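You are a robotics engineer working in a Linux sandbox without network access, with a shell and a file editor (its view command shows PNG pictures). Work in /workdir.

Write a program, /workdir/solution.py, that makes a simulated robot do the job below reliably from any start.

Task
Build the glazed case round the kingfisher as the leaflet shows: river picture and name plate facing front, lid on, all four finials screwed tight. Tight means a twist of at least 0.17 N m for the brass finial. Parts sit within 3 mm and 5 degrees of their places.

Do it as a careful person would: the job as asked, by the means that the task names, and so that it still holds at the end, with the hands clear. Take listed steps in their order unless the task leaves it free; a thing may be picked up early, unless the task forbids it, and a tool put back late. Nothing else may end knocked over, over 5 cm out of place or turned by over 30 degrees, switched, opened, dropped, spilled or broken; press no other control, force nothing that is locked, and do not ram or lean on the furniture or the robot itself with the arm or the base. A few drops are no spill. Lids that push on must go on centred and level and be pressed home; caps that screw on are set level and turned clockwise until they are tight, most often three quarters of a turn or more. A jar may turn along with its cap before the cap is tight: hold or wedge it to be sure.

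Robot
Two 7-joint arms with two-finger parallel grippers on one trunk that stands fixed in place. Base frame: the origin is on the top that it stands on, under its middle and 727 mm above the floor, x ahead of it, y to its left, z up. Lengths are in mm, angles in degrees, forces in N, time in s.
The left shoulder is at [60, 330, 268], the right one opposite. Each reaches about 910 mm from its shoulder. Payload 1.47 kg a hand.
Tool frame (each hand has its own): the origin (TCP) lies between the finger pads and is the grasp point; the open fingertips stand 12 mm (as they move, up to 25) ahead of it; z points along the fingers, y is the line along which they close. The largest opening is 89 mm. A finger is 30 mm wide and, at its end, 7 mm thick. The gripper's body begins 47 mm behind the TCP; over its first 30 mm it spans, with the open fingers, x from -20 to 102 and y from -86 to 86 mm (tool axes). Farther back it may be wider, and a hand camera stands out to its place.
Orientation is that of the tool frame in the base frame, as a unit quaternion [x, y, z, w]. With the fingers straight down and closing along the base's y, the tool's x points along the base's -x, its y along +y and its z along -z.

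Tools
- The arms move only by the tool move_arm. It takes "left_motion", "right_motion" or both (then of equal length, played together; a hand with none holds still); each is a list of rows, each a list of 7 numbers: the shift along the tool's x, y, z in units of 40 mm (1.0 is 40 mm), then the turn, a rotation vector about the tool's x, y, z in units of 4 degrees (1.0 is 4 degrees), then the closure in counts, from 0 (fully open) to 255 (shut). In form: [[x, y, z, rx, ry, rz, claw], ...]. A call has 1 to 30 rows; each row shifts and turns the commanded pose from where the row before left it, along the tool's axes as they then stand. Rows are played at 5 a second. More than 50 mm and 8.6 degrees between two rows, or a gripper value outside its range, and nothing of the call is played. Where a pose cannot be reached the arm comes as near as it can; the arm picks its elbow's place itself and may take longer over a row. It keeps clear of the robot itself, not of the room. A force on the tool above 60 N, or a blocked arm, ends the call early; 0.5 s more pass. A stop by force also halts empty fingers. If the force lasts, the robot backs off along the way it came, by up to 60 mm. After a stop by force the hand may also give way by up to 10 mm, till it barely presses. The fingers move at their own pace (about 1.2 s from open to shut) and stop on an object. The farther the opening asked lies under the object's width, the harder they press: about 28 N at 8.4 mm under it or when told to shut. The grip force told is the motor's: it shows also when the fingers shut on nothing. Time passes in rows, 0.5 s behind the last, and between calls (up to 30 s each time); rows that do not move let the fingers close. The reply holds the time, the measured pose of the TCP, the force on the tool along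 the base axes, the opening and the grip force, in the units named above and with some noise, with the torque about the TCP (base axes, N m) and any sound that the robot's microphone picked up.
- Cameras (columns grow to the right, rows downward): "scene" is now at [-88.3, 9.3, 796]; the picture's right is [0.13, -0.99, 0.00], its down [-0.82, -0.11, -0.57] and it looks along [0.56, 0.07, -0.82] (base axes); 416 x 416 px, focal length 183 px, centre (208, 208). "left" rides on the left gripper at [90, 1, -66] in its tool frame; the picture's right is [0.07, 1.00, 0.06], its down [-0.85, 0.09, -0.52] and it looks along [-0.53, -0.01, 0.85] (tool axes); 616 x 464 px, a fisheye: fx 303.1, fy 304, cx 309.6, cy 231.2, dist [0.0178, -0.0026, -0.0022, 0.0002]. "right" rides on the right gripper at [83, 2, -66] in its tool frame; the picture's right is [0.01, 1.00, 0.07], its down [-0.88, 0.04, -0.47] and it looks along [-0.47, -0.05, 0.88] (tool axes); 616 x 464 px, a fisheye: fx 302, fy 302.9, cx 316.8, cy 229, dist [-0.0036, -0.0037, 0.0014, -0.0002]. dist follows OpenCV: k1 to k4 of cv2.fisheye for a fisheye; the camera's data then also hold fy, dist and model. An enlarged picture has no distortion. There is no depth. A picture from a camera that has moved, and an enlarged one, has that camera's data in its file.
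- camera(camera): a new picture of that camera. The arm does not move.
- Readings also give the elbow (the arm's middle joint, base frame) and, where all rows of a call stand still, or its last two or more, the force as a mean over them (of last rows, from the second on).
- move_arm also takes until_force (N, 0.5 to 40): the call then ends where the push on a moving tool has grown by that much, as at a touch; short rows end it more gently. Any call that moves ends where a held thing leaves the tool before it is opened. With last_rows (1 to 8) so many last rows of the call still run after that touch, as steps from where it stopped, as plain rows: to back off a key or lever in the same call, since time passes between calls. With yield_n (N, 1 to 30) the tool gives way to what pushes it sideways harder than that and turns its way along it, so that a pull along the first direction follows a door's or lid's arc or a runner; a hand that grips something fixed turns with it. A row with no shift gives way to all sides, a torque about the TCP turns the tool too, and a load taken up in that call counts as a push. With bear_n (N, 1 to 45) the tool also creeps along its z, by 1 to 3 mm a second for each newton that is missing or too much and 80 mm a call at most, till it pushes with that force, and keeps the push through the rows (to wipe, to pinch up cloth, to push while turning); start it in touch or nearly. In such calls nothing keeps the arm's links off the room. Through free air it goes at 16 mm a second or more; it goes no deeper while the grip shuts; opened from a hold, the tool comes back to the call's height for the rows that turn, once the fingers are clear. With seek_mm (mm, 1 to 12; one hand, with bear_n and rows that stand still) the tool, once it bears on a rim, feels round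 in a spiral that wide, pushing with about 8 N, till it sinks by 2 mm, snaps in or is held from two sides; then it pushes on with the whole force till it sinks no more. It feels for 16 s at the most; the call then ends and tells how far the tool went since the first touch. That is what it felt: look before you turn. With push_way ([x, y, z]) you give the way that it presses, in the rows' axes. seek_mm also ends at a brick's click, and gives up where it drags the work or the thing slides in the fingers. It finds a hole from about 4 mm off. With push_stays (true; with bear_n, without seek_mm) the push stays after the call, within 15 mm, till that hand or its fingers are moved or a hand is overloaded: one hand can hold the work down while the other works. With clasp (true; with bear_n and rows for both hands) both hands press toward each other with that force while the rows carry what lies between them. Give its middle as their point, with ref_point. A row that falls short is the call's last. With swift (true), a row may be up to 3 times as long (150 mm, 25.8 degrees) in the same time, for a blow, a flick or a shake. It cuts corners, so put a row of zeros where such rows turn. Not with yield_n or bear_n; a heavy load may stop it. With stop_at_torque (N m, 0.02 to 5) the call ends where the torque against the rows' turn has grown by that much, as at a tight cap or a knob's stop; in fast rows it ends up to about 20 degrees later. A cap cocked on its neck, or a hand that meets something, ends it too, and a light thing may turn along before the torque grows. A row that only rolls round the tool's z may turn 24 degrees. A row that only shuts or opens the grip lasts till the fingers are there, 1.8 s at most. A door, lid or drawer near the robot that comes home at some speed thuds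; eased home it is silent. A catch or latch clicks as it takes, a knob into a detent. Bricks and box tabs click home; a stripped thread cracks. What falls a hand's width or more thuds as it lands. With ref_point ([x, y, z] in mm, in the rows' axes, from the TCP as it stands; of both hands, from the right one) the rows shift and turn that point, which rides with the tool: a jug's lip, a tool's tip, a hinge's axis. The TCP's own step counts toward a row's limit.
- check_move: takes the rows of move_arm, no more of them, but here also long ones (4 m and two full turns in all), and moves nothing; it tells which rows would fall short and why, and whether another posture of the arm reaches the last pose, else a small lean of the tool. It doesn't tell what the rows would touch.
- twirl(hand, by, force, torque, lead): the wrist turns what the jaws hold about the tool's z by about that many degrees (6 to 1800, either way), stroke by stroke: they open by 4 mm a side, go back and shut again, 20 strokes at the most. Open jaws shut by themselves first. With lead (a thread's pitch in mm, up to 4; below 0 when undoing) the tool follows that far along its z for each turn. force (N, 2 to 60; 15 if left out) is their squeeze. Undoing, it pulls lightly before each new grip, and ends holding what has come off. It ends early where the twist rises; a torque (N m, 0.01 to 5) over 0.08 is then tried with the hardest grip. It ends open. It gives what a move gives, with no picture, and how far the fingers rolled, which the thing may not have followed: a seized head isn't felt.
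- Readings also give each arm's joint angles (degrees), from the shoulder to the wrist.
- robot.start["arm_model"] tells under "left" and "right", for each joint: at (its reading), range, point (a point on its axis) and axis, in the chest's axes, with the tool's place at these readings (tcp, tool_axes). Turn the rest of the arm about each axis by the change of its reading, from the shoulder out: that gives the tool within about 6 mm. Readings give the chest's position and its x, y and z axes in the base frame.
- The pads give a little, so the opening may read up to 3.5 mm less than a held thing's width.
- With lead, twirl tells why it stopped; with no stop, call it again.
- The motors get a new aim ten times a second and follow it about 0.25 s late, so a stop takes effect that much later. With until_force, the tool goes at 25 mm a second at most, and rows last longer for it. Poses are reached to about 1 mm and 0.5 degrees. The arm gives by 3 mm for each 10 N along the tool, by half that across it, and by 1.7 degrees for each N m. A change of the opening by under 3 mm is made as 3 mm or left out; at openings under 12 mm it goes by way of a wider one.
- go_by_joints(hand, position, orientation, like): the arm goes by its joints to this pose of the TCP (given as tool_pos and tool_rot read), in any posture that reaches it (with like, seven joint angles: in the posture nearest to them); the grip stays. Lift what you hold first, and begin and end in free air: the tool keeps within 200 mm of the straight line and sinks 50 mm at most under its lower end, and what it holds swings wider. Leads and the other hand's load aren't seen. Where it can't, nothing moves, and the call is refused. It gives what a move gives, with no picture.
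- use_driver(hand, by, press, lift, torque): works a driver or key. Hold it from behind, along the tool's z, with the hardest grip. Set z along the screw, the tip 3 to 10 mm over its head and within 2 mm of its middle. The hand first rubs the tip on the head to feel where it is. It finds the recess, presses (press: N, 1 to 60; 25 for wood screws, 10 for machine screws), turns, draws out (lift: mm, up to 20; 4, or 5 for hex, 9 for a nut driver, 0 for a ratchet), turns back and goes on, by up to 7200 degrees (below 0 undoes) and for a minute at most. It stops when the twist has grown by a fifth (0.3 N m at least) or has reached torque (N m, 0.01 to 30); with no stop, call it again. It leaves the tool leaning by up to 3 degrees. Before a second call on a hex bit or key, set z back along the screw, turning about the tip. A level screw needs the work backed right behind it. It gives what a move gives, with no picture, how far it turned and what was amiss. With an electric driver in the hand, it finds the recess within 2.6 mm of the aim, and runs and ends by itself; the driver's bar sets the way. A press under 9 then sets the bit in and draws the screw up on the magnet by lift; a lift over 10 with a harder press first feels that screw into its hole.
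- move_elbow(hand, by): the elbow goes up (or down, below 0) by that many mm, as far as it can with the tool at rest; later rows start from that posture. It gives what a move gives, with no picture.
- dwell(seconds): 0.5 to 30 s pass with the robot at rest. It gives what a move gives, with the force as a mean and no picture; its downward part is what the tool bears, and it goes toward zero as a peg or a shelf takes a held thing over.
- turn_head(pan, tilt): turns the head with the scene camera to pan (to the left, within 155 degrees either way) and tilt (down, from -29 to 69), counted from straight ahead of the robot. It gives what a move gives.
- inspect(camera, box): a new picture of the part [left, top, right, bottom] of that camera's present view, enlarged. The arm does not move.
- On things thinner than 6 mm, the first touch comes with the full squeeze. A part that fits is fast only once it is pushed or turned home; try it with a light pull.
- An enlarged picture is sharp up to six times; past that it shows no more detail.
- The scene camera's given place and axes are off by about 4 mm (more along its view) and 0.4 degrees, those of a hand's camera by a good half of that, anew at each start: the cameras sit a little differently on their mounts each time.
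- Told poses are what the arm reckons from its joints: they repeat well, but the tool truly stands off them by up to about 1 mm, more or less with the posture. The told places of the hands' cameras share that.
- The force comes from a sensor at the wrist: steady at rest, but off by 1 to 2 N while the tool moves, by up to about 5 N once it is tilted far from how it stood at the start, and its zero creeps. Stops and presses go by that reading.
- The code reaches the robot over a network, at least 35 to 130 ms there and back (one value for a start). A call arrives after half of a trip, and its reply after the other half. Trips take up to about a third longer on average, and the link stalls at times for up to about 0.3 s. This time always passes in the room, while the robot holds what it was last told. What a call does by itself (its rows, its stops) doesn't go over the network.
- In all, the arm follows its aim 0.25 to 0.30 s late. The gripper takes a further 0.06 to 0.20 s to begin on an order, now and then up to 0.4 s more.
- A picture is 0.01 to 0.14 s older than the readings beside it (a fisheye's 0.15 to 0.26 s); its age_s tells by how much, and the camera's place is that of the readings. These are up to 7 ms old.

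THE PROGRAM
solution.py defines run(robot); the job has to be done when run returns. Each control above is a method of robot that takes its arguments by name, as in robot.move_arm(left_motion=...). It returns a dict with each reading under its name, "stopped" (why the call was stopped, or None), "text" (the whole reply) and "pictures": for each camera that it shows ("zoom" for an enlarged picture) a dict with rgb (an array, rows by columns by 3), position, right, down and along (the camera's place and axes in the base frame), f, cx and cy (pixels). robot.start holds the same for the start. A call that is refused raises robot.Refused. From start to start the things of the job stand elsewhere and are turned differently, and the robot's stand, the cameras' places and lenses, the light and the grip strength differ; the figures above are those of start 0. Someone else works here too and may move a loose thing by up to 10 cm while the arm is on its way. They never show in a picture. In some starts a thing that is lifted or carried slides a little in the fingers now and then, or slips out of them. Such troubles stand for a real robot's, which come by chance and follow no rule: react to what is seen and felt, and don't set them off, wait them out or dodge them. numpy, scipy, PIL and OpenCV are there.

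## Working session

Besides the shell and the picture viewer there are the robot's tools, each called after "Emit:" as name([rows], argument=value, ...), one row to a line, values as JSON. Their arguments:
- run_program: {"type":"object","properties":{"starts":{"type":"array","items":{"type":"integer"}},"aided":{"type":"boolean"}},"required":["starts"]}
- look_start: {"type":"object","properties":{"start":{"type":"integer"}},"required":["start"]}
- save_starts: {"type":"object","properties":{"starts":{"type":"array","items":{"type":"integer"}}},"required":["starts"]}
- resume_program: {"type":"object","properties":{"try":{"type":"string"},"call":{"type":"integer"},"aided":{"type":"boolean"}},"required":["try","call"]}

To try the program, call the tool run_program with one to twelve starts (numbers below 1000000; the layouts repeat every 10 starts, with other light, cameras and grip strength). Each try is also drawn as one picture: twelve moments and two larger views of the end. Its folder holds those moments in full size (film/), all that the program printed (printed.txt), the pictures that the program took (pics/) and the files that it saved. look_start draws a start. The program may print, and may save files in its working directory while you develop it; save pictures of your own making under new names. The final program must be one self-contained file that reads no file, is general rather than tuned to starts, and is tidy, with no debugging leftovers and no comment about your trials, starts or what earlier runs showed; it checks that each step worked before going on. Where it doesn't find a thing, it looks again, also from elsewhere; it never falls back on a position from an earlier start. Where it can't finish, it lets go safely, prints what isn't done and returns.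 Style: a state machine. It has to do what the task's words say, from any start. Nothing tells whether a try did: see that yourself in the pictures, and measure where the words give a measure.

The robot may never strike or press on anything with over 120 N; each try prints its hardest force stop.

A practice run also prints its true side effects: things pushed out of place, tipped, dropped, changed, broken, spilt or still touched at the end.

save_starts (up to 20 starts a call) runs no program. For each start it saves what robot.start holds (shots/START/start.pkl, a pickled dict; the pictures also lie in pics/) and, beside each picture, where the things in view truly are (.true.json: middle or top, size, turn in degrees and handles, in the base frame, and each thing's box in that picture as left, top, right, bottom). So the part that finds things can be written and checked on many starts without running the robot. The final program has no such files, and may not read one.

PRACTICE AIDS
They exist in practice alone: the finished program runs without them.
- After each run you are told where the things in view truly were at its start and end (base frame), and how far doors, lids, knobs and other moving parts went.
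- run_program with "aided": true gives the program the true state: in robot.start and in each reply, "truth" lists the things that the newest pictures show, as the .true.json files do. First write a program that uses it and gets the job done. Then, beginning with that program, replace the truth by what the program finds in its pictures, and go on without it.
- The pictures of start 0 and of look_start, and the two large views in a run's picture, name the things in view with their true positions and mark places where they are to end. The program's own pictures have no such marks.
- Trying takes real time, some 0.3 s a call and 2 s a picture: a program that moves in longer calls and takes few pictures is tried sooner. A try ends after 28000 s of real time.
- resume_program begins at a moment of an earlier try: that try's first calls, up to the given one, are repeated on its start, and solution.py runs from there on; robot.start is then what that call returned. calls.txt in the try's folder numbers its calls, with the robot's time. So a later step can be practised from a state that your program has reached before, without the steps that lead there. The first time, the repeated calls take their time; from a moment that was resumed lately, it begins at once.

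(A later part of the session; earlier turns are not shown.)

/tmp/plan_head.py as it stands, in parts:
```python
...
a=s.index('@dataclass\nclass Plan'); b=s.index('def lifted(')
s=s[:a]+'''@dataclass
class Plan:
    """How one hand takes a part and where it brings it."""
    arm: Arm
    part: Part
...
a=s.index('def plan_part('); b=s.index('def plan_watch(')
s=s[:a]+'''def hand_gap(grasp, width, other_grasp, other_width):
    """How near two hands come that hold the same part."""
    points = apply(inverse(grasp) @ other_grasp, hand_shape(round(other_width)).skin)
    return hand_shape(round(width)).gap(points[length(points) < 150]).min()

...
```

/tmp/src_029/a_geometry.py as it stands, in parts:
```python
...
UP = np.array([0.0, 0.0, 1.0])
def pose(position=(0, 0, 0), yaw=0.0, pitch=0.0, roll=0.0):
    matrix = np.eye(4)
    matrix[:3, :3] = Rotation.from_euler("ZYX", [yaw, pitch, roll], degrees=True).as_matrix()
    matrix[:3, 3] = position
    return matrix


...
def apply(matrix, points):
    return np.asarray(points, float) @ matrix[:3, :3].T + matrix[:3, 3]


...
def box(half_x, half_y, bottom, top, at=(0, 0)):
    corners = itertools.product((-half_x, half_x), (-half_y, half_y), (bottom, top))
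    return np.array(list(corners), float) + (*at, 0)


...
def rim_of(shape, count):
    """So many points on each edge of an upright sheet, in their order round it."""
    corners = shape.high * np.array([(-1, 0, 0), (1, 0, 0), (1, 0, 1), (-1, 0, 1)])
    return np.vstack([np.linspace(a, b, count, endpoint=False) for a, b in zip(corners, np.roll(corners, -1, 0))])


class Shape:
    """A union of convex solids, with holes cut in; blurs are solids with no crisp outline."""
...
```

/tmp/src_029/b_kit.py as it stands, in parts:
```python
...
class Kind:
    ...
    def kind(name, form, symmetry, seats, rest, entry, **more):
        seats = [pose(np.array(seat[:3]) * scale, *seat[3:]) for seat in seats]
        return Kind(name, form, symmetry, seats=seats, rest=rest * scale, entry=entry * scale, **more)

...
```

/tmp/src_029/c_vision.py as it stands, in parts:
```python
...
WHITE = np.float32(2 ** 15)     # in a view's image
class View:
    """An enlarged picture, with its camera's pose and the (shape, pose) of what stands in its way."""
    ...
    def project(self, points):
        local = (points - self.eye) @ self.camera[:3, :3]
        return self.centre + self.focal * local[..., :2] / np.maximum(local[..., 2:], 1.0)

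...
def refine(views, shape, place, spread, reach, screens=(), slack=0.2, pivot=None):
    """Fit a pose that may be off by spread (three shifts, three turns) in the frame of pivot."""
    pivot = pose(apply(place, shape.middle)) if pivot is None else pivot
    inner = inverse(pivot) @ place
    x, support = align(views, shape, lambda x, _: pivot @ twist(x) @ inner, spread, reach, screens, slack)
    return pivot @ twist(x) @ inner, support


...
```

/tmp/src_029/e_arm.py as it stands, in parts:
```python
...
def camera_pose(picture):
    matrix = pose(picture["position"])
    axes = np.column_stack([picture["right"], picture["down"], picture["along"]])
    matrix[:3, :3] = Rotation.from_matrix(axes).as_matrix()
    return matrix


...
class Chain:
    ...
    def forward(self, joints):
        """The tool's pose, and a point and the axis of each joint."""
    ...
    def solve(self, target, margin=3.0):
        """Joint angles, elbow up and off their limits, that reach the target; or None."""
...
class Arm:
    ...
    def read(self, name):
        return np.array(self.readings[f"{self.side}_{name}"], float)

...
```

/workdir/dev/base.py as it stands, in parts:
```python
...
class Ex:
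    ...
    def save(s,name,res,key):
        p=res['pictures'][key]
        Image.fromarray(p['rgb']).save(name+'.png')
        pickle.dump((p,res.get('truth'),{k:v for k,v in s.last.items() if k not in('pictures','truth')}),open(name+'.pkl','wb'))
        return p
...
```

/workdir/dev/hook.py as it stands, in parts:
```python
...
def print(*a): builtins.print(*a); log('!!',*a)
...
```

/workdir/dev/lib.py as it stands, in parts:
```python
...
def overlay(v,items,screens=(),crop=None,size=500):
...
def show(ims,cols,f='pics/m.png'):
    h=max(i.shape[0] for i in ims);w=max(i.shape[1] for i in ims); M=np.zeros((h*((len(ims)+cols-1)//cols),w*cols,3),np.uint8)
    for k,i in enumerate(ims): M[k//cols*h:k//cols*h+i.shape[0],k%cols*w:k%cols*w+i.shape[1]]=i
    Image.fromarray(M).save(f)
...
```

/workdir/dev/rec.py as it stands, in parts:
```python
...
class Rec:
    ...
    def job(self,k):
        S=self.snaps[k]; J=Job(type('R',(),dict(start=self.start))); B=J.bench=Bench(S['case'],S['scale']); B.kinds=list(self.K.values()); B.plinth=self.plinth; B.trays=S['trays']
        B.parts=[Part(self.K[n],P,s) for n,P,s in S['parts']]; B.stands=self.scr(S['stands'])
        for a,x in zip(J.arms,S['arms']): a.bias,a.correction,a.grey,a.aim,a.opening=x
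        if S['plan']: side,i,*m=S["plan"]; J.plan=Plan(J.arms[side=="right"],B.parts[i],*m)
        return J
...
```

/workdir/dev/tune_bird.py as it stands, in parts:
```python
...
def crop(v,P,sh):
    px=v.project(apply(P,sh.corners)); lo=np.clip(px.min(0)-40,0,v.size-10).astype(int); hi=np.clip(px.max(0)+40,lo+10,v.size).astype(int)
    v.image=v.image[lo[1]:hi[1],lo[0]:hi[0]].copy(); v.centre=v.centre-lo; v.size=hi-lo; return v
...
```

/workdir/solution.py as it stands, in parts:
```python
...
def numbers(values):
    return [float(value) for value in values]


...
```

Emit:
run_program(starts=[102,109,106,107,112,119,120,121])

```text
start 102: the program ran to its end; ended at 2236 s after 1405 calls; force stops 0; side effects: none; picture: runs/029_start102/film.png
truly, at the start (base frame, mm): case plinth middle [535.0, -4.0, 88.0], turned 54.0 degrees; grooved pillar middle [451.0, -179.0, 64.0], turned -118.0 degrees; grooved pillar middle [418.0, -217.0, 64.0], turned 58.0 degrees; grooved pillar middle [422.0, -136.0, 64.0], turned 148.0 degrees; grooved pillar middle [386.0, -184.0, 64.0], turned 119.0 degrees; painted backdrop middle [343.0, -106.0, 66.0], turned 54.0 degrees; narrow pane middle [257.0, -222.0, 66.0], turned 54.0 degrees; narrow pane middle [317.0, -266.0, 66.0], turned 54.0 degrees; wide pane middle [264.0, -94.0, 66.0], turned 54.0 degrees; kingfisher middle [684.0, 100.0, 63.0], turned 54.0 degrees; reed tuft middle [736.0, 171.0, 53.0], turned 17.0 degrees; river pebble middle [775.0, 224.0, 20.0], turned 2.0 degrees; kingfisher name plate middle [385.0, -311.0, 19.0], turned -126.0 degrees; case lid middle [581.0, 275.0, 24.0], turned 54.0 degrees; brass finial middle [628.0, 126.0, 14.0], turned -109.0 degrees; brass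 finial middle [659.0, 172.0, 14.0], turned -97.0 degrees
truly, at the end (base frame, mm): case plinth middle [535.0, -4.0, 88.0], turned 54.0 degrees; grooved pillar middle [615.0, 36.0, 95.0], turned -127.0 degrees; grooved pillar middle [443.0, -35.0, 95.0], turned 53.0 degrees; grooved pillar middle [536.0, 93.0, 95.0], turned 144.0 degrees; grooved pillar middle [522.0, -92.0, 95.0], turned -126.0 degrees; painted backdrop middle [490.0, 29.0, 97.0], turned 55.0 degrees; narrow pane middle [577.0, 65.0, 97.0], turned -36.0 degrees; narrow pane middle [483.0, -64.0, 97.0], turned -36.0 degrees; wide pane middle [568.0, -28.0, 97.0], turned 54.0 degrees; kingfisher middle [528.0, -2.0, 82.0], turned 54.0 degrees; reed tuft middle [542.0, 53.0, 75.0], turned 129.0 degrees; river pebble middle [515.0, -38.0, 42.0], turned -158.0 degrees; kingfisher name plate middle [587.0, -41.0, 42.0], turned 54.0 degrees; case lid middle [530.0, 1.0, 173.0], turned 54.0 degrees; brass finial middle [522.0, -92.0, 178.0], turned 19.0 degrees; brass finial middle [615.0, 36.0, 178.0], turned -57.0 degrees
lift: the part slipped out of the fingers
lift: the part slipped out of the fingers
lift: the part slipped out of the fingers
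The case is built and all four finials are tight.
sim 2236 real 4151

start 109: the program ran to its end; ended at 2104 s after 1396 calls; force stops 0; side effects: none; picture: runs/029_start109/film.png
truly, at the start (base frame, mm): case plinth middle [538.0, 124.0, 87.0], turned 76.0 degrees; grooved pillar middle [540.0, -74.0, 63.0], turned -115.0 degrees; grooved pillar middle [527.0, -143.0, 63.0], turned -13.0 degrees; grooved pillar middle [498.0, -53.0, 63.0], turned -87.0 degrees; grooved pillar middle [471.0, -99.0, 63.0], turned -39.0 degrees; painted backdrop middle [324.0, -63.0, 65.0], turned 76.0 degrees; narrow pane middle [366.0, -184.0, 65.0], turned 76.0 degrees; narrow pane middle [438.0, -202.0, 65.0], turned 76.0 degrees; wide pane middle [400.0, -44.0, 65.0], turned 76.0 degrees; kingfisher middle [635.0, 277.0, 62.0], turned 76.0 degrees; reed tuft middle [656.0, 363.0, 51.0], turned 155.0 degrees; river pebble middle [671.0, 426.0, 19.0], turned -143.0 degrees; kingfisher name plate middle [519.0, -216.0, 18.0], turned -104.0 degrees; case lid middle [473.0, 398.0, 22.0], turned 76.0 degrees; brass finial middle [578.0, 266.0, 13.0], turned -52.0 degrees; brass finial middle [573.0, 337.0, 13.0], turned 76.0 degrees
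truly, at the end (base frame, mm): case plinth middle [538.0, 124.0, 87.0], turned 77.0 degrees; grooved pillar middle [596.0, 191.0, 93.0], turned -104.0 degrees; grooved pillar middle [465.0, 60.0, 93.0], turned 74.0 degrees; grooved pillar middle [559.0, 37.0, 93.0], turned -13.0 degrees; grooved pillar middle [502.0, 214.0, 93.0], turned 76.0 degrees; painted backdrop middle [484.0, 137.0, 95.0], turned 77.0 degrees; narrow pane middle [550.0, 202.0, 95.0], turned 167.0 degrees; narrow pane middle [512.0, 48.0, 95.0], turned -13.0 degrees; wide pane middle [578.0, 114.0, 95.0], turned 76.0 degrees; kingfisher middle [530.0, 123.0, 80.0], turned 78.0 degrees; reed tuft middle [523.0, 178.0, 74.0], turned -6.0 degrees; river pebble middle [532.0, 84.0, 41.0], turned 175.0 degrees; kingfisher name plate middle [600.0, 109.0, 40.0], turned 76.0 degrees; case lid middle [531.0, 124.0, 171.0], turned 76.0 degrees; brass finial middle [559.0, 37.0, 177.0], turned -135.0 degrees; brass finial middle [596.0, 191.0, 177.0], turned 98.0 degrees
carry: the part slipped out of the fingers
approach: the finial is not where it was
carry: the part slipped out of the fingers
The case is built and all four finials are tight.
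sim 2104 real 4197

start 106: the program ran to its end; ended at 2473 s after 1369 calls; force stops 0; side effects: none; picture: runs/029_start106/film.png
truly, at the start (base frame, mm): case plinth middle [442.0, -10.0, 89.0], turned 39.0 degrees; grooved pillar middle [346.0, -169.0, 65.0], turned -145.0 degrees; grooved pillar middle [285.0, -215.0, 65.0], turned 55.0 degrees; grooved pillar middle [300.0, -129.0, 65.0], turned -116.0 degrees; grooved pillar middle [255.0, -148.0, 65.0], turned -37.0 degrees; painted backdrop middle [232.0, -61.0, 67.0], turned 39.0 degrees; narrow pane middle [120.0, -152.0, 67.0], turned 39.0 degrees; narrow pane middle [167.0, -210.0, 67.0], turned 39.0 degrees; wide pane middle [159.0, -30.0, 67.0], turned 39.0 degrees; kingfisher middle [612.0, 55.0, 64.0], turned 39.0 degrees; reed tuft middle [680.0, 111.0, 54.0], turned 41.0 degrees; river pebble middle [731.0, 152.0, 21.0], turned 66.0 degrees; kingfisher name plate middle [223.0, -270.0, 20.0], turned -141.0 degrees; case lid middle [555.0, 249.0, 25.0], turned 39.0 degrees; brass finial middle [564.0, 86.0, 15.0], turned 76.0 degrees; brass finial middle [612.0, 120.0, 15.0], turned -55.0 degrees
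truly, at the end (base frame, mm): case plinth middle [442.0, -9.0, 89.0], turned 39.0 degrees; grooved pillar middle [407.0, -91.0, 96.0], turned -51.0 degrees; grooved pillar middle [346.0, -16.0, 96.0], turned 40.0 degrees; grooved pillar middle [529.0, 9.0, 96.0], turned -51.0 degrees; grooved pillar middle [469.0, 84.0, 96.0], turned -51.0 degrees; painted backdrop middle [408.0, 34.0, 98.0], turned 39.0 degrees; narrow pane middle [500.0, 46.0, 98.0], turned 129.0 degrees; narrow pane middle [376.0, -53.0, 98.0], turned -51.0 degrees; wide pane middle [469.0, -41.0, 98.0], turned 39.0 degrees; kingfisher middle [435.0, -6.0, 82.0], turned 41.0 degrees; reed tuft middle [463.0, 44.0, 76.0], turned 82.0 degrees; river pebble middle [414.0, -37.0, 43.0], turned -95.0 degrees; kingfisher name plate middle [482.0, -59.0, 43.0], turned 39.0 degrees; case lid middle [438.0, -4.0, 173.0], turned 39.0 degrees; brass finial middle [345.0, -16.0, 179.0], turned 39.0 degrees; brass finial middle [406.0, -91.0, 179.0], turned -34.0 degrees
lift: the part slipped out of the fingers
lift: the part slipped out of the fingers
screw: the finial does not get tight
The case is built and all four finials are tight.
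sim 2473 real 5049

start 107: the program ran to its end; ended at 3049 s after 2325 calls; force stops 0; side effects: none; picture: runs/029_start107/film.png
truly, at the start (base frame, mm): case plinth middle [445.0, 30.0, 90.0], turned 44.0 degrees; grooved pillar middle [356.0, -125.0, 67.0], turned -136.0 degrees; grooved pillar middle [331.0, -162.0, 67.0], turned 99.0 degrees; grooved pillar middle [310.0, -99.0, 67.0], turned -125.0 degrees; grooved pillar middle [271.0, -124.0, 67.0], turned 16.0 degrees; painted backdrop middle [241.0, -39.0, 68.0], turned 44.0 degrees; narrow pane middle [137.0, -140.0, 68.0], turned 44.0 degrees; narrow pane middle [189.0, -193.0, 68.0], turned 44.0 degrees; wide pane middle [165.0, -16.0, 68.0], turned 44.0 degrees; kingfisher middle [608.0, 108.0, 65.0], turned 44.0 degrees; reed tuft middle [671.0, 170.0, 55.0], turned 32.0 degrees; river pebble middle [718.0, 215.0, 23.0], turned 31.0 degrees; kingfisher name plate middle [250.0, -248.0, 22.0], turned -136.0 degrees; case lid middle [535.0, 296.0, 26.0], turned 44.0 degrees; brass finial middle [559.0, 162.0, 17.0], turned 159.0 degrees; brass finial middle [602.0, 188.0, 17.0], turned -10.0 degrees
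truly, at the end (base frame, mm): case plinth middle [446.0, 31.0, 90.0], turned 44.0 degrees; grooved pillar middle [418.0, -53.0, 97.0], turned -136.0 degrees; grooved pillar middle [351.0, 16.0, 97.0], turned 135.0 degrees; grooved pillar middle [531.0, 56.0, 97.0], turned -45.0 degrees; grooved pillar middle [464.0, 125.0, 97.0], turned -46.0 degrees; painted backdrop middle [408.0, 70.0, 99.0], turned 44.0 degrees; narrow pane middle [498.0, 91.0, 99.0], turned 134.0 degrees; narrow pane middle [384.0, -19.0, 99.0], turned -46.0 degrees; wide pane middle [474.0, 1.0, 99.0], turned 44.0 degrees; kingfisher middle [439.0, 34.0, 84.0], turned 46.0 degrees; reed tuft middle [463.0, 85.0, 77.0], turned -145.0 degrees; river pebble middle [421.0, 1.0, 45.0], turned -23.0 degrees; kingfisher name plate middle [490.0, -15.0, 44.0], turned 44.0 degrees; case lid middle [441.0, 35.0, 175.0], turned 44.0 degrees; brass finial middle [464.0, 126.0, 180.0], turned 137.0 degrees; brass finial middle [531.0, 56.0, 180.0], turned -3.0 degrees
align: the part slipped out of the fingers
choose: no hand can take the pebble to its place
choose: no hand can take the pebble to its place
choose: no hand can take the pebble to its place
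lift: the part slipped out of the fingers
carry: the part slipped out of the fingers
approach: the finial is not where it was
lift: the part slipped out of the fingers
The case is built and all four finials are tight.
sim 3049 real 5876

start 112: the program ran to its end; ended at 959 s after 1023 calls; force stops 0; side effects: none; picture: runs/029_start112/film.png
truly, at the start (base frame, mm): case plinth middle [535.0, -4.0, 88.0], turned 54.0 degrees; grooved pillar middle [451.0, -179.0, 64.0], turned -118.0 degrees; grooved pillar middle [418.0, -217.0, 64.0], turned 58.0 degrees; grooved pillar middle [422.0, -136.0, 64.0], turned 148.0 degrees; grooved pillar middle [386.0, -184.0, 64.0], turned 119.0 degrees; painted backdrop middle [343.0, -106.0, 66.0], turned 54.0 degrees; narrow pane middle [257.0, -222.0, 66.0], turned 54.0 degrees; narrow pane middle [317.0, -266.0, 66.0], turned 54.0 degrees; wide pane middle [264.0, -94.0, 66.0], turned 54.0 degrees; kingfisher middle [684.0, 100.0, 63.0], turned 54.0 degrees; reed tuft middle [736.0, 171.0, 53.0], turned 17.0 degrees; river pebble middle [775.0, 224.0, 20.0], turned 2.0 degrees; kingfisher name plate middle [385.0, -311.0, 19.0], turned -126.0 degrees; case lid middle [581.0, 275.0, 24.0], turned 54.0 degrees; brass finial middle [628.0, 126.0, 14.0], turned -109.0 degrees; brass finial middle [659.0, 172.0, 14.0], turned -97.0 degrees
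truly, at the end (base frame, mm): case plinth middle [535.0, -4.0, 88.0], turned 54.0 degrees; grooved pillar middle [451.0, -179.0, 64.0], turned -118.0 degrees; grooved pillar middle [418.0, -217.0, 64.0], turned 58.0 degrees; grooved pillar middle [422.0, -136.0, 64.0], turned 148.0 degrees; grooved pillar middle [386.0, -184.0, 64.0], turned 119.0 degrees; painted backdrop middle [343.0, -106.0, 66.0], turned 54.0 degrees; narrow pane middle [257.0, -222.0, 66.0], turned 54.0 degrees; narrow pane middle [317.0, -266.0, 66.0], turned 54.0 degrees; wide pane middle [264.0, -94.0, 66.0], turned 54.0 degrees; kingfisher middle [266.0, 48.0, 14.0], turned 67.0 degrees; reed tuft middle [543.0, 53.0, 75.0], turned 130.0 degrees; river pebble middle [515.0, -38.0, 42.0], turned -158.0 degrees; kingfisher name plate middle [586.0, -42.0, 42.0], turned 53.0 degrees; case lid middle [581.0, 275.0, 24.0], turned 54.0 degrees; brass finial middle [628.0, 126.0, 14.0], turned -109.0 degrees; brass finial middle [659.0, 172.0, 14.0], turned -97.0 degrees
lift: stopped in row 3 (left hand): the arm was blocked (upper arm on something outside); the commanded pose is now the measured one
recover: stopped in row 3 (left hand): the arm was blocked (upper arm on something outside); the commanded pose is now the measured one
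recover: stopped in row 3 (left hand): the arm was blocked (upper arm on something outside); the commanded pose is now the measured one
carry: the part slipped out of the fingers
choose: no kingfisher is to be seen
choose: no kingfisher is to be seen
choose: no kingfisher is to be seen
choose: no kingfisher is to be seen
choose: no kingfisher is to be seen
Not done: kingfisher x 1, pillar x 4, backdrop x 1, wide pane x 1, narrow pane x 2, lid x 1, finial x 4
sim 958 real 2407

start 119: the program ran to its end; ended at 1804 s after 1042 calls; force stops 0; side effects: none; picture: runs/029_start119/film.png
truly, at the start (base frame, mm): case plinth middle [538.0, 124.0, 87.0], turned 76.0 degrees; grooved pillar middle [540.0, -74.0, 63.0], turned -115.0 degrees; grooved pillar middle [527.0, -143.0, 63.0], turned -13.0 degrees; grooved pillar middle [498.0, -53.0, 63.0], turned -87.0 degrees; grooved pillar middle [471.0, -99.0, 63.0], turned -39.0 degrees; painted backdrop middle [324.0, -63.0, 65.0], turned 76.0 degrees; narrow pane middle [366.0, -184.0, 65.0], turned 76.0 degrees; narrow pane middle [438.0, -202.0, 65.0], turned 76.0 degrees; wide pane middle [400.0, -44.0, 65.0], turned 76.0 degrees; kingfisher middle [635.0, 277.0, 62.0], turned 76.0 degrees; reed tuft middle [656.0, 363.0, 51.0], turned 155.0 degrees; river pebble middle [671.0, 426.0, 19.0], turned -143.0 degrees; kingfisher name plate middle [519.0, -216.0, 18.0], turned -104.0 degrees; case lid middle [473.0, 398.0, 22.0], turned 76.0 degrees; brass finial middle [578.0, 266.0, 13.0], turned -52.0 degrees; brass finial middle [573.0, 337.0, 13.0], turned 76.0 degrees
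truly, at the end (base frame, mm): case plinth middle [538.0, 124.0, 87.0], turned 76.0 degrees; grooved pillar middle [596.0, 191.0, 93.0], turned -104.0 degrees; grooved pillar middle [465.0, 59.0, 93.0], turned 75.0 degrees; grooved pillar middle [559.0, 37.0, 93.0], turned -12.0 degrees; grooved pillar middle [502.0, 214.0, 93.0], turned 76.0 degrees; painted backdrop middle [484.0, 137.0, 95.0], turned 76.0 degrees; narrow pane middle [550.0, 202.0, 95.0], turned 167.0 degrees; narrow pane middle [512.0, 48.0, 95.0], turned -14.0 degrees; wide pane middle [578.0, 114.0, 95.0], turned 76.0 degrees; kingfisher middle [531.0, 123.0, 80.0], turned 80.0 degrees; reed tuft middle [522.0, 178.0, 74.0], turned -6.0 degrees; river pebble middle [532.0, 84.0, 41.0], turned 170.0 degrees; kingfisher name plate middle [600.0, 109.0, 40.0], turned 76.0 degrees; case lid middle [531.0, 125.0, 171.0], turned 77.0 degrees; brass finial middle [465.0, 60.0, 177.0], turned -144.0 degrees; brass finial middle [596.0, 191.0, 177.0], turned 69.0 degrees
approach: the finial is not where it was
The case is built and all four finials are tight.
sim 1804 real 3602

start 120: the program ran to its end; ended at 1943 s after 1202 calls; force stops 0; side effects: none; picture: runs/029_start120/film.png
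truly, at the start (base frame, mm): case plinth middle [525.0, 31.0, 88.0], turned 58.0 degrees; grooved pillar middle [460.0, -137.0, 64.0], turned -18.0 degrees; grooved pillar middle [451.0, -173.0, 64.0], turned 106.0 degrees; grooved pillar middle [407.0, -124.0, 64.0], turned 135.0 degrees; grooved pillar middle [390.0, -159.0, 64.0], turned -119.0 degrees; painted backdrop middle [261.0, -78.0, 66.0], turned 58.0 degrees; narrow pane middle [263.0, -206.0, 66.0], turned 58.0 degrees; narrow pane middle [326.0, -246.0, 66.0], turned 58.0 degrees; wide pane middle [340.0, -84.0, 66.0], turned 58.0 degrees; kingfisher middle [666.0, 146.0, 63.0], turned 58.0 degrees; reed tuft middle [713.0, 221.0, 53.0], turned 19.0 degrees; river pebble middle [748.0, 276.0, 20.0], turned -65.0 degrees; kingfisher name plate middle [398.0, -286.0, 19.0], turned -122.0 degrees; case lid middle [551.0, 313.0, 24.0], turned 58.0 degrees; brass finial middle [596.0, 193.0, 14.0], turned 88.0 degrees; brass finial middle [631.0, 232.0, 14.0], turned -64.0 degrees
truly, at the end (base frame, mm): case plinth middle [524.0, 32.0, 88.0], turned 58.0 degrees; grooved pillar middle [517.0, -57.0, 95.0], turned -33.0 degrees; grooved pillar middle [435.0, -5.0, 95.0], turned -123.0 degrees; grooved pillar middle [602.0, 77.0, 95.0], turned 148.0 degrees; grooved pillar middle [520.0, 129.0, 95.0], turned -34.0 degrees; painted backdrop middle [477.0, 62.0, 97.0], turned 58.0 degrees; narrow pane middle [561.0, 103.0, 97.0], turned 148.0 degrees; narrow pane middle [476.0, -31.0, 97.0], turned -33.0 degrees; wide pane middle [560.0, 10.0, 97.0], turned 58.0 degrees; kingfisher middle [517.0, 33.0, 82.0], turned 59.0 degrees; reed tuft middle [528.0, 89.0, 75.0], turned -180.0 degrees; river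 pebble middle [506.0, -3.0, 42.0], turned -115.0 degrees; kingfisher name plate middle [579.0, -2.0, 42.0], turned 57.0 degrees; case lid middle [517.0, 36.0, 173.0], turned 57.0 degrees; brass finial middle [435.0, -5.0, 178.0], turned -27.0 degrees; brass finial middle [517.0, -57.0, 178.0], turned -133.0 degrees
lift: the part slipped out of the fingers
lift: the part slipped out of the fingers
The case is built and all four finials are tight.
sim 1944 real 3770

start 121: the program ran to its end; ended at 1728 s after 867 calls; force stops 0; side effects: none; picture: runs/029_start121/film.png
truly, at the start (base frame, mm): case plinth middle [451.0, -5.0, 92.0], turned 37.0 degrees; grooved pillar middle [331.0, -140.0, 67.0], turned 130.0 degrees; grooved pillar middle [302.0, -178.0, 67.0], turned -144.0 degrees; grooved pillar middle [291.0, -109.0, 67.0], turned 124.0 degrees; grooved pillar middle [248.0, -163.0, 67.0], turned -15.0 degrees; painted backdrop middle [159.0, -14.0, 69.0], turned 37.0 degrees; narrow pane middle [114.0, -137.0, 69.0], turned 37.0 degrees; narrow pane middle [160.0, -198.0, 69.0], turned 37.0 degrees; wide pane middle [232.0, -48.0, 69.0], turned 37.0 degrees; kingfisher middle [629.0, 54.0, 66.0], turned 37.0 degrees; reed tuft middle [701.0, 109.0, 56.0], turned -52.0 degrees; river pebble middle [755.0, 149.0, 22.0], turned -162.0 degrees; kingfisher name plate middle [214.0, -263.0, 21.0], turned -145.0 degrees; case lid middle [579.0, 256.0, 26.0], turned 37.0 degrees; brass finial middle [584.0, 98.0, 16.0], turned -129.0 degrees; brass finial middle [611.0, 125.0, 16.0], turned -34.0 degrees
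truly, at the end (base frame, mm): case plinth middle [451.0, -5.0, 92.0], turned 37.0 degrees; grooved pillar middle [352.0, -7.0, 99.0], turned -143.0 degrees; grooved pillar middle [411.0, -86.0, 99.0], turned -143.0 degrees; grooved pillar middle [482.0, 90.0, 99.0], turned 37.0 degrees; grooved pillar middle [541.0, 10.0, 99.0], turned 37.0 degrees; painted backdrop middle [417.0, 41.0, 101.0], turned 37.0 degrees; narrow pane middle [512.0, 51.0, 101.0], turned 127.0 degrees; narrow pane middle [382.0, -46.0, 101.0], turned 127.0 degrees; wide pane middle [476.0, -38.0, 101.0], turned 37.0 degrees; kingfisher middle [445.0, 0.0, 85.0], turned 37.0 degrees; reed tuft middle [475.0, 49.0, 78.0], turned 58.0 degrees; river pebble middle [421.0, -32.0, 45.0], turned 43.0 degrees; kingfisher name plate middle [490.0, -57.0, 44.0], turned 37.0 degrees; case lid middle [447.0, 1.0, 179.0], turned 37.0 degrees; brass finial middle [351.0, -7.0, 184.0], turned -46.0 degrees; brass finial middle [411.0, -87.0, 184.0], turned -9.0 degrees
The case is built and all four finials are tight.
sim 1728 real 3275
```

```bash
cd /workdir; for s in 102 109 106 107 120; do echo == $s; awk '/^[A-Z_]+ /{st=$0} /^    #/{last=$0} /slipped/{print st; print substr(last,1,100); f=1} /^   \[/{if(f){print substr($0,length($0)-60); f=0}} /RELAY|ASIDE/{print}' runs/029_start$s/log.txt; done; grep -B8 -A12 "lift: stopped" runs/029_start112/log.txt | cut -c1-170
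```

```text
== 102
LIFT name plate #162 t 160 real 244
    #163 r move P [-335.7  -69.5   68.4] F [-0.1  0.1 -0.1] w 0.0  stopped in row 4 (right hand): th
-19, 0, 1), ('fin', 160, -5, 0, 1), ('nam', -336, -70, 4, 0)]
LIFT finial #968 t 1491 real 2789
    #971 l move P [176.   94.6  59.4] F [0.  0.6 1.3] w 0.0  stopped in row 6 (left hand): the held 
   [('fin', 159, -6, 0, 1), ('fin', 213, 49, 0, 0)]
LIFT finial #1135 t 1646 real 3091
    #1138 l move P [160.9 127.9  60.5] F [0. 1. 1.] w 0.0  stopped in row 4 (left hand): the held th
   [('fin', 159, -6, 0, 1), ('fin', 164, 87, 16, 124)]
  plan left finial lean 124 room 19.8 20.0 [-79.2  48.4 163.6] RELAY
== 109
CARRY finial #704 t 882 real 1514
    #706 l go_b P [ 94.4  78.7 294.5] F [-0.5 -0.5 -0.6] w 0.0  heard: thud | stopped (left hand): t
 -12, 0, 0), ('fin', 273, 10, 0, 1), ('fin', 179, -32, 0, 1)]
CARRY finial #1175 t 1754 real 3566
    #1177 l go_b P [-72.2  59.1 291.1] F [ 0.4 -1.5 -0.7] w 0.0  heard: thud | stopped (left hand): 
   [('fin', -85, 134, 15, 121)]
  plan left finial lean 130 room 20.0 20.0 [-79.   48.3 163.1] RELAY
== 106
LIFT lid #657 t 764 real 1276
    #658 l move P [250.9 120.9  70.9] F [-0.4 -0.4 -0.1] w 0.0  stopped in row 4 (left hand): the he
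-14, 0, 0), ('fin', 155, -10, 0, 0), ('lid', 250, 122, 8, 0)]
LIFT finial #903 t 1195 real 2475
    #906 l move P [183.1  98.6  60.1] F [-0.3 -0.1  0.4] w 0.0  stopped in row 5 (left hand): the he
 -15, 0, 0), ('fin', 154, -11, 0, 0), ('fin', 227, 38, 1, 0)]
== 107
ALIGN pebble #213 t 234 real 338
    #219 l move P [-40.4 -11.7 171.4] F [-0.1  0.1  0.2] w 0.0  heard: thud | stopped in row 5 (left
4, 9, 0, 1), ('fin', 332, -6, 0, 0), ('peb', -36, 6, 43, 36)]
  plan left pebble lean 999 room 0 0 ASIDE
LAY_ASIDE pebble #382 t 384 real 665
LIFT pillar #1106 t 1040 real 2045
    #1111 r move P [ 11.9 144.6 253.7] F [-0.7  0.   0. ] w 0.0  heard: thud | stopped in row 9 (rig
174, 9, 0, 1), ('fin', 332, -6, 0, 0), ('pil', 7, 140, 0, 0)]
CARRY finial #1740 t 2155 real 4089
    #1741 l move P [-54.3 135.3 132.7] F [-0.1 -0.2  0.2] w 0.0  stopped in row 1 (left hand): the h
   [('fin', 274, -10, 0, 1), ('fin', -6, 128, 15, 121)]
LIFT finial #2058 t 2470 real 4663
    #2061 l move P [246.7  56.1  60.8] F [ 0.  -0.4 -0.1] w 0.0  stopped in row 5 (left hand): the h
   [('fin', -6, 128, 15, 121), ('fin', 277, 33, 0, 2)]
  plan right finial lean 112 room 17.5 20.0 [-78.7  48.1 162.6] RELAY
== 120
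LIFT pillar #450 t 527 real 810
    #453 r move P [-142.6   51.5  154.6] F [-0.4  0.   0.1] w 0.0  stopped in row 5 (right hand): th
 10, 0, 0), ('fin', 174, 19, 0, 0), ('pil', -183, -12, 0, 0)]
LIFT lid #822 t 933 real 1618
    #824 l move P [181.9 156.7  70.9] F [-0.2 -0.2  0.1] w 0.0  stopped in row 3 (left hand): the he
, 10, 0, 0), ('fin', 174, 19, 0, 0), ('lid', 202, 148, 8, 0)]
    #198 l move P [327.8 -64.6  74.3] F [ 0.1 -0.5  0.5] w 44.8  
  fit16 pebble v[34] q 0.94 [-0.5  0.  -0.1] [-0.  -0.  -0.1]
    #201 l move P [327.5 -64.7  74.7] F [ 0.2 -0.5  0.2] w 44.8  
PICK pebble #201 t 215 real 339
    #202 l move P [327.3 -64.6  44.7] F [-0.1 -0.5  0.4] w 44.8 6 
    #203 l move P [328.1 -65.2  46.4] F [-1.1 -0.1  0.1] w 33.6  stopped in row 1 (left hand): the arm was blocked (upper arm on something outside); the commanded pose is
LIFT pebble #203 t 218 real 343
    #204 l move P [328.3 -66.5  56.1] F [ 0.  -0.6 -0.2] w 33.6  stopped in row 3 (left hand): the arm was blocked (upper arm on something outside); the commanded pose is
!! lift: stopped in row 3 (left hand): the arm was blocked (upper arm on something outside); the commanded pose is now the measured one
RECOVER pebble #204 t 219 real 345
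    #205 l move P [328.4 -66.6  64.9] F [ 0.1 -0.6 -0.2] w 33.6  stopped in row 3 (left hand): the arm was blocked (upper arm on something outside); the commanded pose is
!! recover: stopped in row 3 (left hand): the arm was blocked (upper arm on something outside); the commanded pose is now the measured one
RECOVER pebble #205 t 220 real 347
    #206 l move P [328.8 -66.6  81.7] F [ 0.1 -0.6 -0.3] w 33.6  stopped in row 3 (left hand): the arm was blocked (upper arm on something outside); the commanded pose is
!! recover: stopped in row 3 (left hand): the arm was blocked (upper arm on something outside); the commanded pose is now the measured one
RECOVER pebble #206 t 221 real 349
    #207 l move P [328.1 -66.4 100.6] F [ 0.2 -0.8 -0.2] w 33.6  
CARRY pebble #207 t 223 real 350
    #208 l move P [328.  -63.7 288.9] F [ 0.  -0.9 -0.3] w 33.6  
ALIGN pebble #210 t 231 real 360
  fit17 plinth v[35, 36, 37] q 0.75 [ 0.2  0.1 -0.8] [-0.1 -0.   0.1]
```

```bash
cd /workdir && ls runs/029_start112/film runs/029_start112/pics | head -n 30 | tr '\n' ' '; sed -n 200,204p runs/029_start112/calls.txt; cat > /tmp/t.py <<'EOF'
exec(open('dev/rec.py').read())
R=Rec('029_start112'); J=R.job(3); p=J.plan; a=p.arm; print(p.part.kind.name)
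q=a.chain.solve(p.home@p.grasp); print(q); print(a.chain.forward(q)[1])
fs=sorted(glob.glob(R.dir+'/film/*.png'))
ims=[cv2.resize(np.asarray(R.start['pictures']['scene']['rgb'])[130:370,20:260],(640,640),interpolation=cv2.INTER_CUBIC),np.asarray(R.start['pictures']['left']['rgb'])]
show(ims,2)
EOF
python /tmp/t.py
```

```text
runs/029_start112/film: 00_0s.png 01_34s.png 02_65s.png 03_103s.png 04_148s.png 05_210s.png 06_262s.png 07_364s.png 08_479s.png 09_675s.png 10_824s.png 11_959s.png  runs/029_start112/pics: 000_left.json 000_left.png 000_right.json 000_right.png 000_scene.json 000_scene.png 007_zoom.json 007_zoom.png 010_zoom.json 010_zoom.png 014_zoom.json 014_zoom.png 017_zoom.json 017_zoom.png 022_zoom.json 200 214.2 s inspect
201 215.1 s move_arm
202 217.0 s move_arm
203 217.8 s move_arm
204 218.9 s move_arm
pebble
[ 10.56  57.99   0.    62.02 -10.52  51.79  49.75]
[[ 60.   330.   268.2 ]
 [ 60.   330.   268.2 ]
 [304.25 284.5  423.46]
 [331.63 279.41 379.03]
 [661.36 217.94 274.87]
 [661.36 217.94 274.87]
 [750.14 206.78 190.11]]
```

View /workdir/pics/m.png

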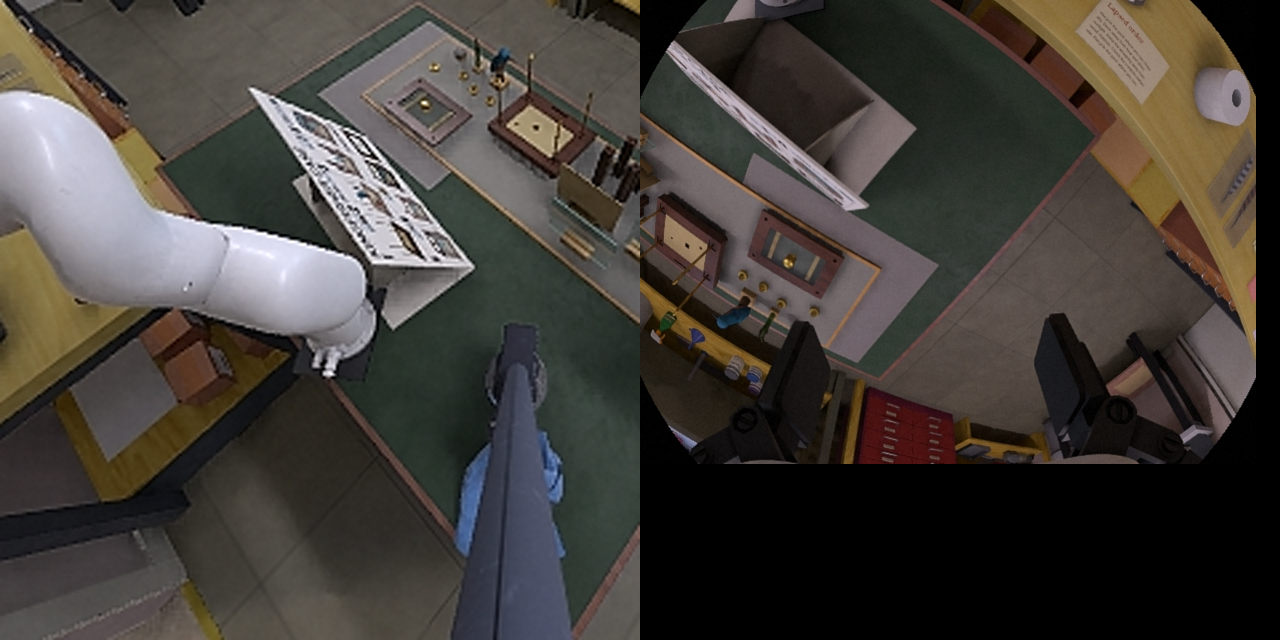

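```bash
cd /workdir && cat > /tmp/t.py <<'EOF'
exec(open('dev/rec.py').read())
R=Rec('029_start112'); p=R.start['pictures']['scene']; v=View(p,camera_pose(p)); z0=R.snaps[0]['case'][2,3]-8
px=np.array([(250,89),(370,263),(473,265),(340,125)])/(640/240)+(20,130)-.5
def quad(x): return apply(pose((x[0],x[1],z0+3),x[2],0,-x[3]),[(x[4],0,x[5]),(-x[4],0,x[5]),(-x[4],0,0),(x[4],0,0)])
r=least_squares(lambda x:(v.project(quad(x))-px).ravel(),[350,300,50,20,200,300]); print(r.x,r.fun,quad(r.x))
x0=r.x; S=Shape([box(x0[4],1,0,x0[5])]); out={}; ims=[]
for n in '028_start100 028_start101 029_start112 029_start102 028_start103 028_start105 028_start116 029_start107 028_start108 028_start109'.split():
    R=Rec(n); p=R.start['pictures']['scene']; v=View(p,camera_pose(p)); C=R.snaps[0]['case']; z0=C[2,3]-8; G=v.image.min(2)/WHITE; best=[]
    ins=rim_of(Shape([box(x0[4]-7,1,0,x0[5]-18)]),12)+9*UP; outs=rim_of(Shape([box(x0[4]+9,1,0,x0[5]+26)]),12)-13*UP
    for x,y,yaw in itertools.product(range(40,320,6),range(230,380,5),range(-20,21,2)):
        P=C@pose((x,y,-5),yaw,0,-x0[3]); a,b=(v.project(apply(P,q)).round().astype(int).clip(0,415) for q in(ins,outs))
        best.append((np.clip(G[a[:,1],a[:,0]]-G[b[:,1],b[:,0]],-.1,.3).mean(),x,y,yaw))
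    s,x,y,yaw=max(best); P=C@pose((x,y,-5),yaw,0,-x0[3]); P,q=refine([v],S,P,(4,4,.5,.1,.1,1.5),8,slack=1.5); out[n]=P
    print(n,round(s,2),x,y,yaw,round(q,2),apply(P,[(x0[4],0,x0[5]),(-x0[4],0,x0[5])]).round().tolist(),flush=True); ims.append(overlay(v,[(S,P)],crop=True,size=280))
pickle.dump((out,x0),open('dev/leaflets.pkl','wb')); show(ims,5)
EOF
python /tmp/t.py
```

```text
[366.35 284.91  46.71  33.71 226.75 251.06] [-1.82 -0.45  2.23  1.19 -3.44 -0.97  2.82 -0.21] [[420.37 545.51 205.36]
 [109.44 215.39 205.36]
 [210.88 119.85  -3.48]
 [521.81 449.96  -3.48]]
028_start100 0.15 202 255 8 0.77 [[379.0, 610.0, 205.0], [191.0, 197.0, 206.0]]
028_start101 0.13 238 275 2 0.7 [[562.0, 607.0, 207.0], [207.0, 325.0, 207.0]]
029_start112 0.17 112 290 -6 0.69 [[425.0, 521.0, 205.0], [109.0, 196.0, 206.0]]
029_start102 0.17 118 290 -6 0.67 [[429.0, 526.0, 205.0], [109.0, 205.0, 206.0]]
028_start103 0.14 256 295 12 0.72 [[500.0, 676.0, 203.0], [211.0, 327.0, 204.0]]
028_start105 0.14 292 310 14 0.76 [[404.0, 753.0, 208.0], [177.0, 360.0, 209.0]]
028_start116 0.15 292 280 -6 0.71 [[600.0, 634.0, 206.0], [218.0, 389.0, 206.0]]
029_start107 0.14 274 310 2 0.76 [[481.0, 707.0, 208.0], [163.0, 384.0, 208.0]]
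028_start108 0.17 280 260 -6 0.73 [[531.0, 644.0, 206.0], [197.0, 337.0, 206.0]]
028_start109 0.16 148 235 2 0.81 [[249.0, 578.0, 204.0], [153.0, 135.0, 204.0]]
```

View /workdir/pics/m.png

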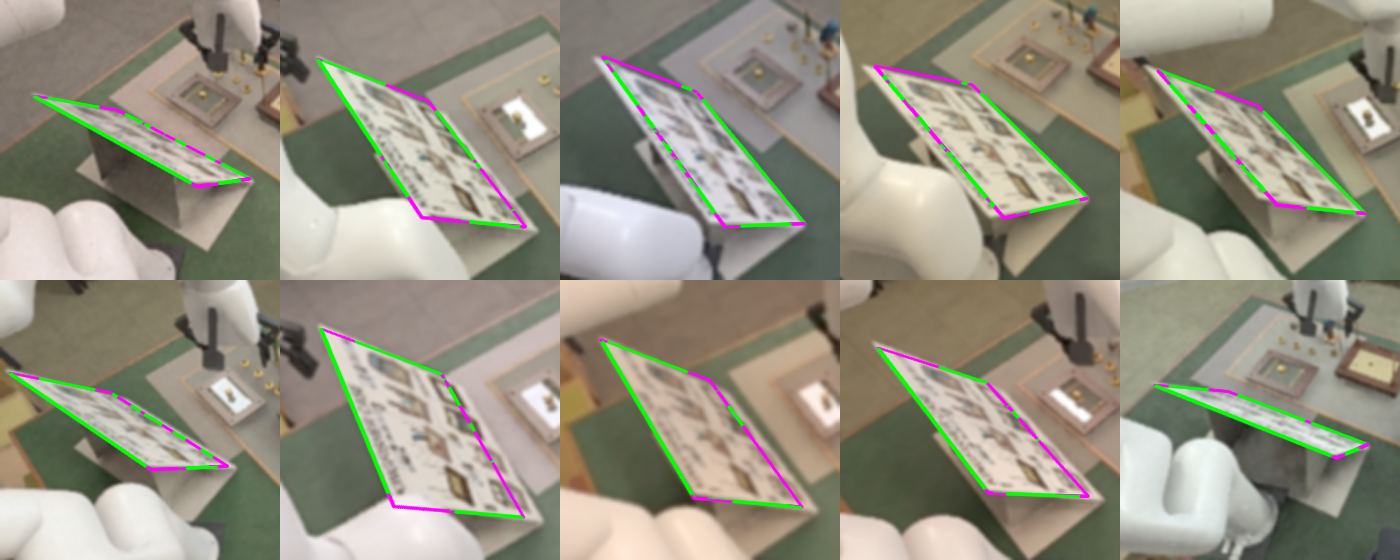

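```bash
cd /workdir && sed -n 193,199p runs/029_start112/calls.txt; cat src/*.py > solution.py; cat >> solution.py <<'EOF'
def run(robot):
    np.set_printoptions(precision=1,suppress=True)
    r=robot.start; print(r['left_tool_pos'],r['left_joint angles'])
    R=Rotation.from_quat(r['left_tool_rot']).as_matrix()
    def go(z,n):
        r=robot.move_arm(left_motion=[numbers([*(R.T@UP*z/40/n),0,0,0,127])]*n); print(r['left_tool_pos'],r['left_joint angles'],r['stopped']); return r
    go(-110,4); go(-105,4); r=go(-30,2)
    for k in range(3): r=go(0,5)
    for by in(10,-10,-10):
        try: r=robot.move_elbow(hand='left',by=by); print(by,r['left_joint angles'],r['left_elbow'],r['stopped'])
        except Exception as e: print(e)
EOF
```

```text
193 204.8 s go_by_joints
194 206.4 s move_arm
195 209.5 s go_by_joints
196 210.7 s dwell
197 210.8 s inspect
198 213.0 s move_arm
199 214.2 s dwell
```

Emit:
resume_program(try="029_start112", call=197, aided=true)

```text
start 112: the program ran to its end; ended at 223 s after 9 calls; force stops 0; side effects: halcyon leaflet is still touched; picture: runs/030_start112/film.png
truly, at the start (base frame, mm): case plinth middle [535.0, -4.0, 88.0], turned 54.0 degrees; grooved pillar middle [451.0, -179.0, 64.0], turned -118.0 degrees; grooved pillar middle [418.0, -217.0, 64.0], turned 58.0 degrees; grooved pillar middle [422.0, -136.0, 64.0], turned 148.0 degrees; grooved pillar middle [386.0, -184.0, 64.0], turned 119.0 degrees; painted backdrop middle [343.0, -106.0, 66.0], turned 54.0 degrees; narrow pane middle [257.0, -222.0, 66.0], turned 54.0 degrees; narrow pane middle [317.0, -266.0, 66.0], turned 54.0 degrees; wide pane middle [264.0, -94.0, 66.0], turned 54.0 degrees; kingfisher middle [684.0, 100.0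, 63.0], turned 54.0 degrees; reed tuft middle [736.0, 171.0, 53.0], turned 17.0 degrees; river pebble middle [775.0, 224.0, 20.0], turned 2.0 degrees; kingfisher name plate middle [385.0, -311.0, 19.0], turned -126.0 degrees; case lid middle [581.0, 275.0, 24.0], turned 54.0 degrees; brass finial middle [628.0, 126.0, 14.0], turned -109.0 degrees; brass finial middle [659.0, 172.0, 14.0], turned -97.0 degrees
truly, at the end (base frame, mm): case plinth middle [535.0, -4.0, 88.0], turned 54.0 degrees; grooved pillar middle [451.0, -179.0, 64.0], turned -118.0 degrees; grooved pillar middle [418.0, -217.0, 64.0], turned 58.0 degrees; grooved pillar middle [422.0, -136.0, 64.0], turned 148.0 degrees; grooved pillar middle [386.0, -184.0, 64.0], turned 119.0 degrees; painted backdrop middle [343.0, -106.0, 66.0], turned 54.0 degrees; narrow pane middle [257.0, -222.0, 66.0], turned 54.0 degrees; narrow pane middle [317.0, -266.0, 66.0], turned 54.0 degrees; wide pane middle [264.0, -94.0, 66.0], turned 54.0 degrees; kingfisher middle [684.0, 100.0, 63.0], turned 54.0 degrees; reed tuft middle [736.0, 171.0, 53.0], turned 17.0 degrees; river pebble middle [775.0, 224.0, 20.0], turned 2.0 degrees; kingfisher name plate middle [586.0, -42.0, 42.0], turned 53.0 degrees; case lid middle [581.0, 275.0, 24.0], turned 54.0 degrees; brass finial middle [628.0, 126.0, 14.0], turned -109.0 degrees; brass finial middle [659.0, 172.0, 14.0], turned -97.0 degrees
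[775.0, 223.9, 291.4] [11.9, 44.5, -1.8, 47.0, -7.4, 74.1, 45.6]
[775.6, 224.0, 181.8] [12.2, 43.4, -2.4, 66.8, -8.2, 55.5, 48.1] None
[774.8, 224.3, 76.5] [12.5, 49.9, -3.1, 73.1, -8.9, 42.7, 50.1] None
[775.5, 224.3, 46.6] [12.5, 52.8, -3.4, 73.3, -8.9, 39.8, 50.6] None
[774.7, 224.7, 46.5] [12.5, 52.6, -3.4, 73.5, -8.9, 39.7, 50.6] None
[774.6, 224.7, 46.4] [12.5, 52.6, -3.4, 73.5, -8.9, 39.7, 50.6] None
[774.6, 224.7, 46.4] [12.5, 52.6, -3.4, 73.5, -8.9, 39.7, 50.6] None
10 [12.5, 52.6, -3.4, 73.5, -8.9, 39.7, 50.6] [319.1, 275.8, 404.0] None
-10 [0.1, 54.0, 15.1, 72.4, -29.7, 43.0, 61.1] [327.1, 315.9, 399.0] None
-10 [-5.7, 55.9, 24.4, 71.5, -39.5, 45.9, 65.4] [330.0, 335.0, 393.0] None
```

```bash
cd /workdir && python - <<'EOF'
from PIL import Image
import glob
fs=sorted(glob.glob('runs/030_start112/film/*.png')); print(fs, Image.open(fs[0]).size)
M=Image.new('RGB',(1500,500))
for k,f in enumerate([fs[0],fs[len(fs)//2],fs[-1]]):
    im=Image.open(f); s=im.size[0]/416; M.paste(im.crop([int(s*v) for v in(80,150,220,290)]).resize((500,500),Image.BICUBIC),(500*k,0))
M.save('pics/m.png')
EOF
```

```text
['runs/030_start112/film/00_0s.png', 'runs/030_start112/film/01_18s.png', 'runs/030_start112/film/02_29s.png', 'runs/030_start112/film/03_53s.png', 'runs/030_start112/film/04_65s.png', 'runs/030_start112/film/05_86s.png', 'runs/030_start112/film/06_96s.png', 'runs/030_start112/film/07_118s.png', 'runs/030_start112/film/08_148s.png', 'runs/030_start112/film/09_176s.png', 'runs/030_start112/film/10_196s.png', 'runs/030_start112/film/11_223s.png'] (640, 400)
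```

View /workdir/pics/m.png

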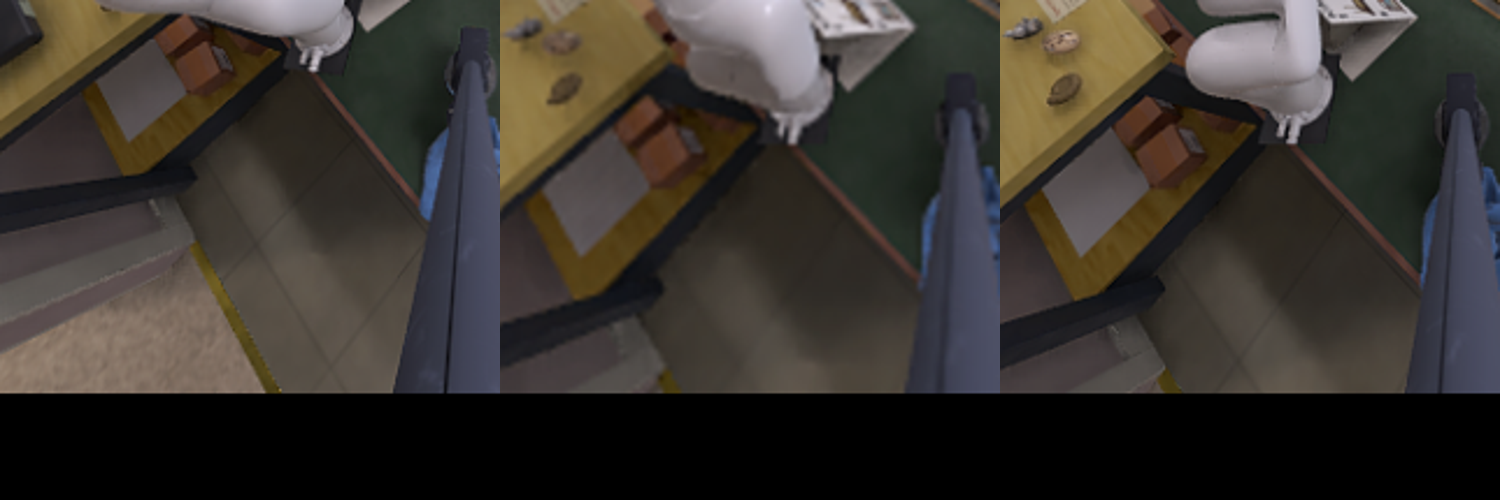

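```bash
cd /workdir && python - <<'EOF'
from PIL import Image
import glob
fs=sorted(glob.glob('runs/030_start112/film/*.png'))
M=Image.new('RGB',(1500,500))
for k,f in enumerate([fs[6],fs[9],fs[-1]]):
    im=Image.open(f); M.paste(im.crop((170,140,330,300)).resize((500,500),Image.BICUBIC),(500*k,0))
M.save('pics/m.png')
EOF
grep -l "arm was blocked" runs/*/log.txt | tr '\n' ' '; grep -h -B2 "arm was blocked" runs/01*/log.txt | cut -c1-150 | head -n 20
```

```text
runs/029_start112/log.txt 
```

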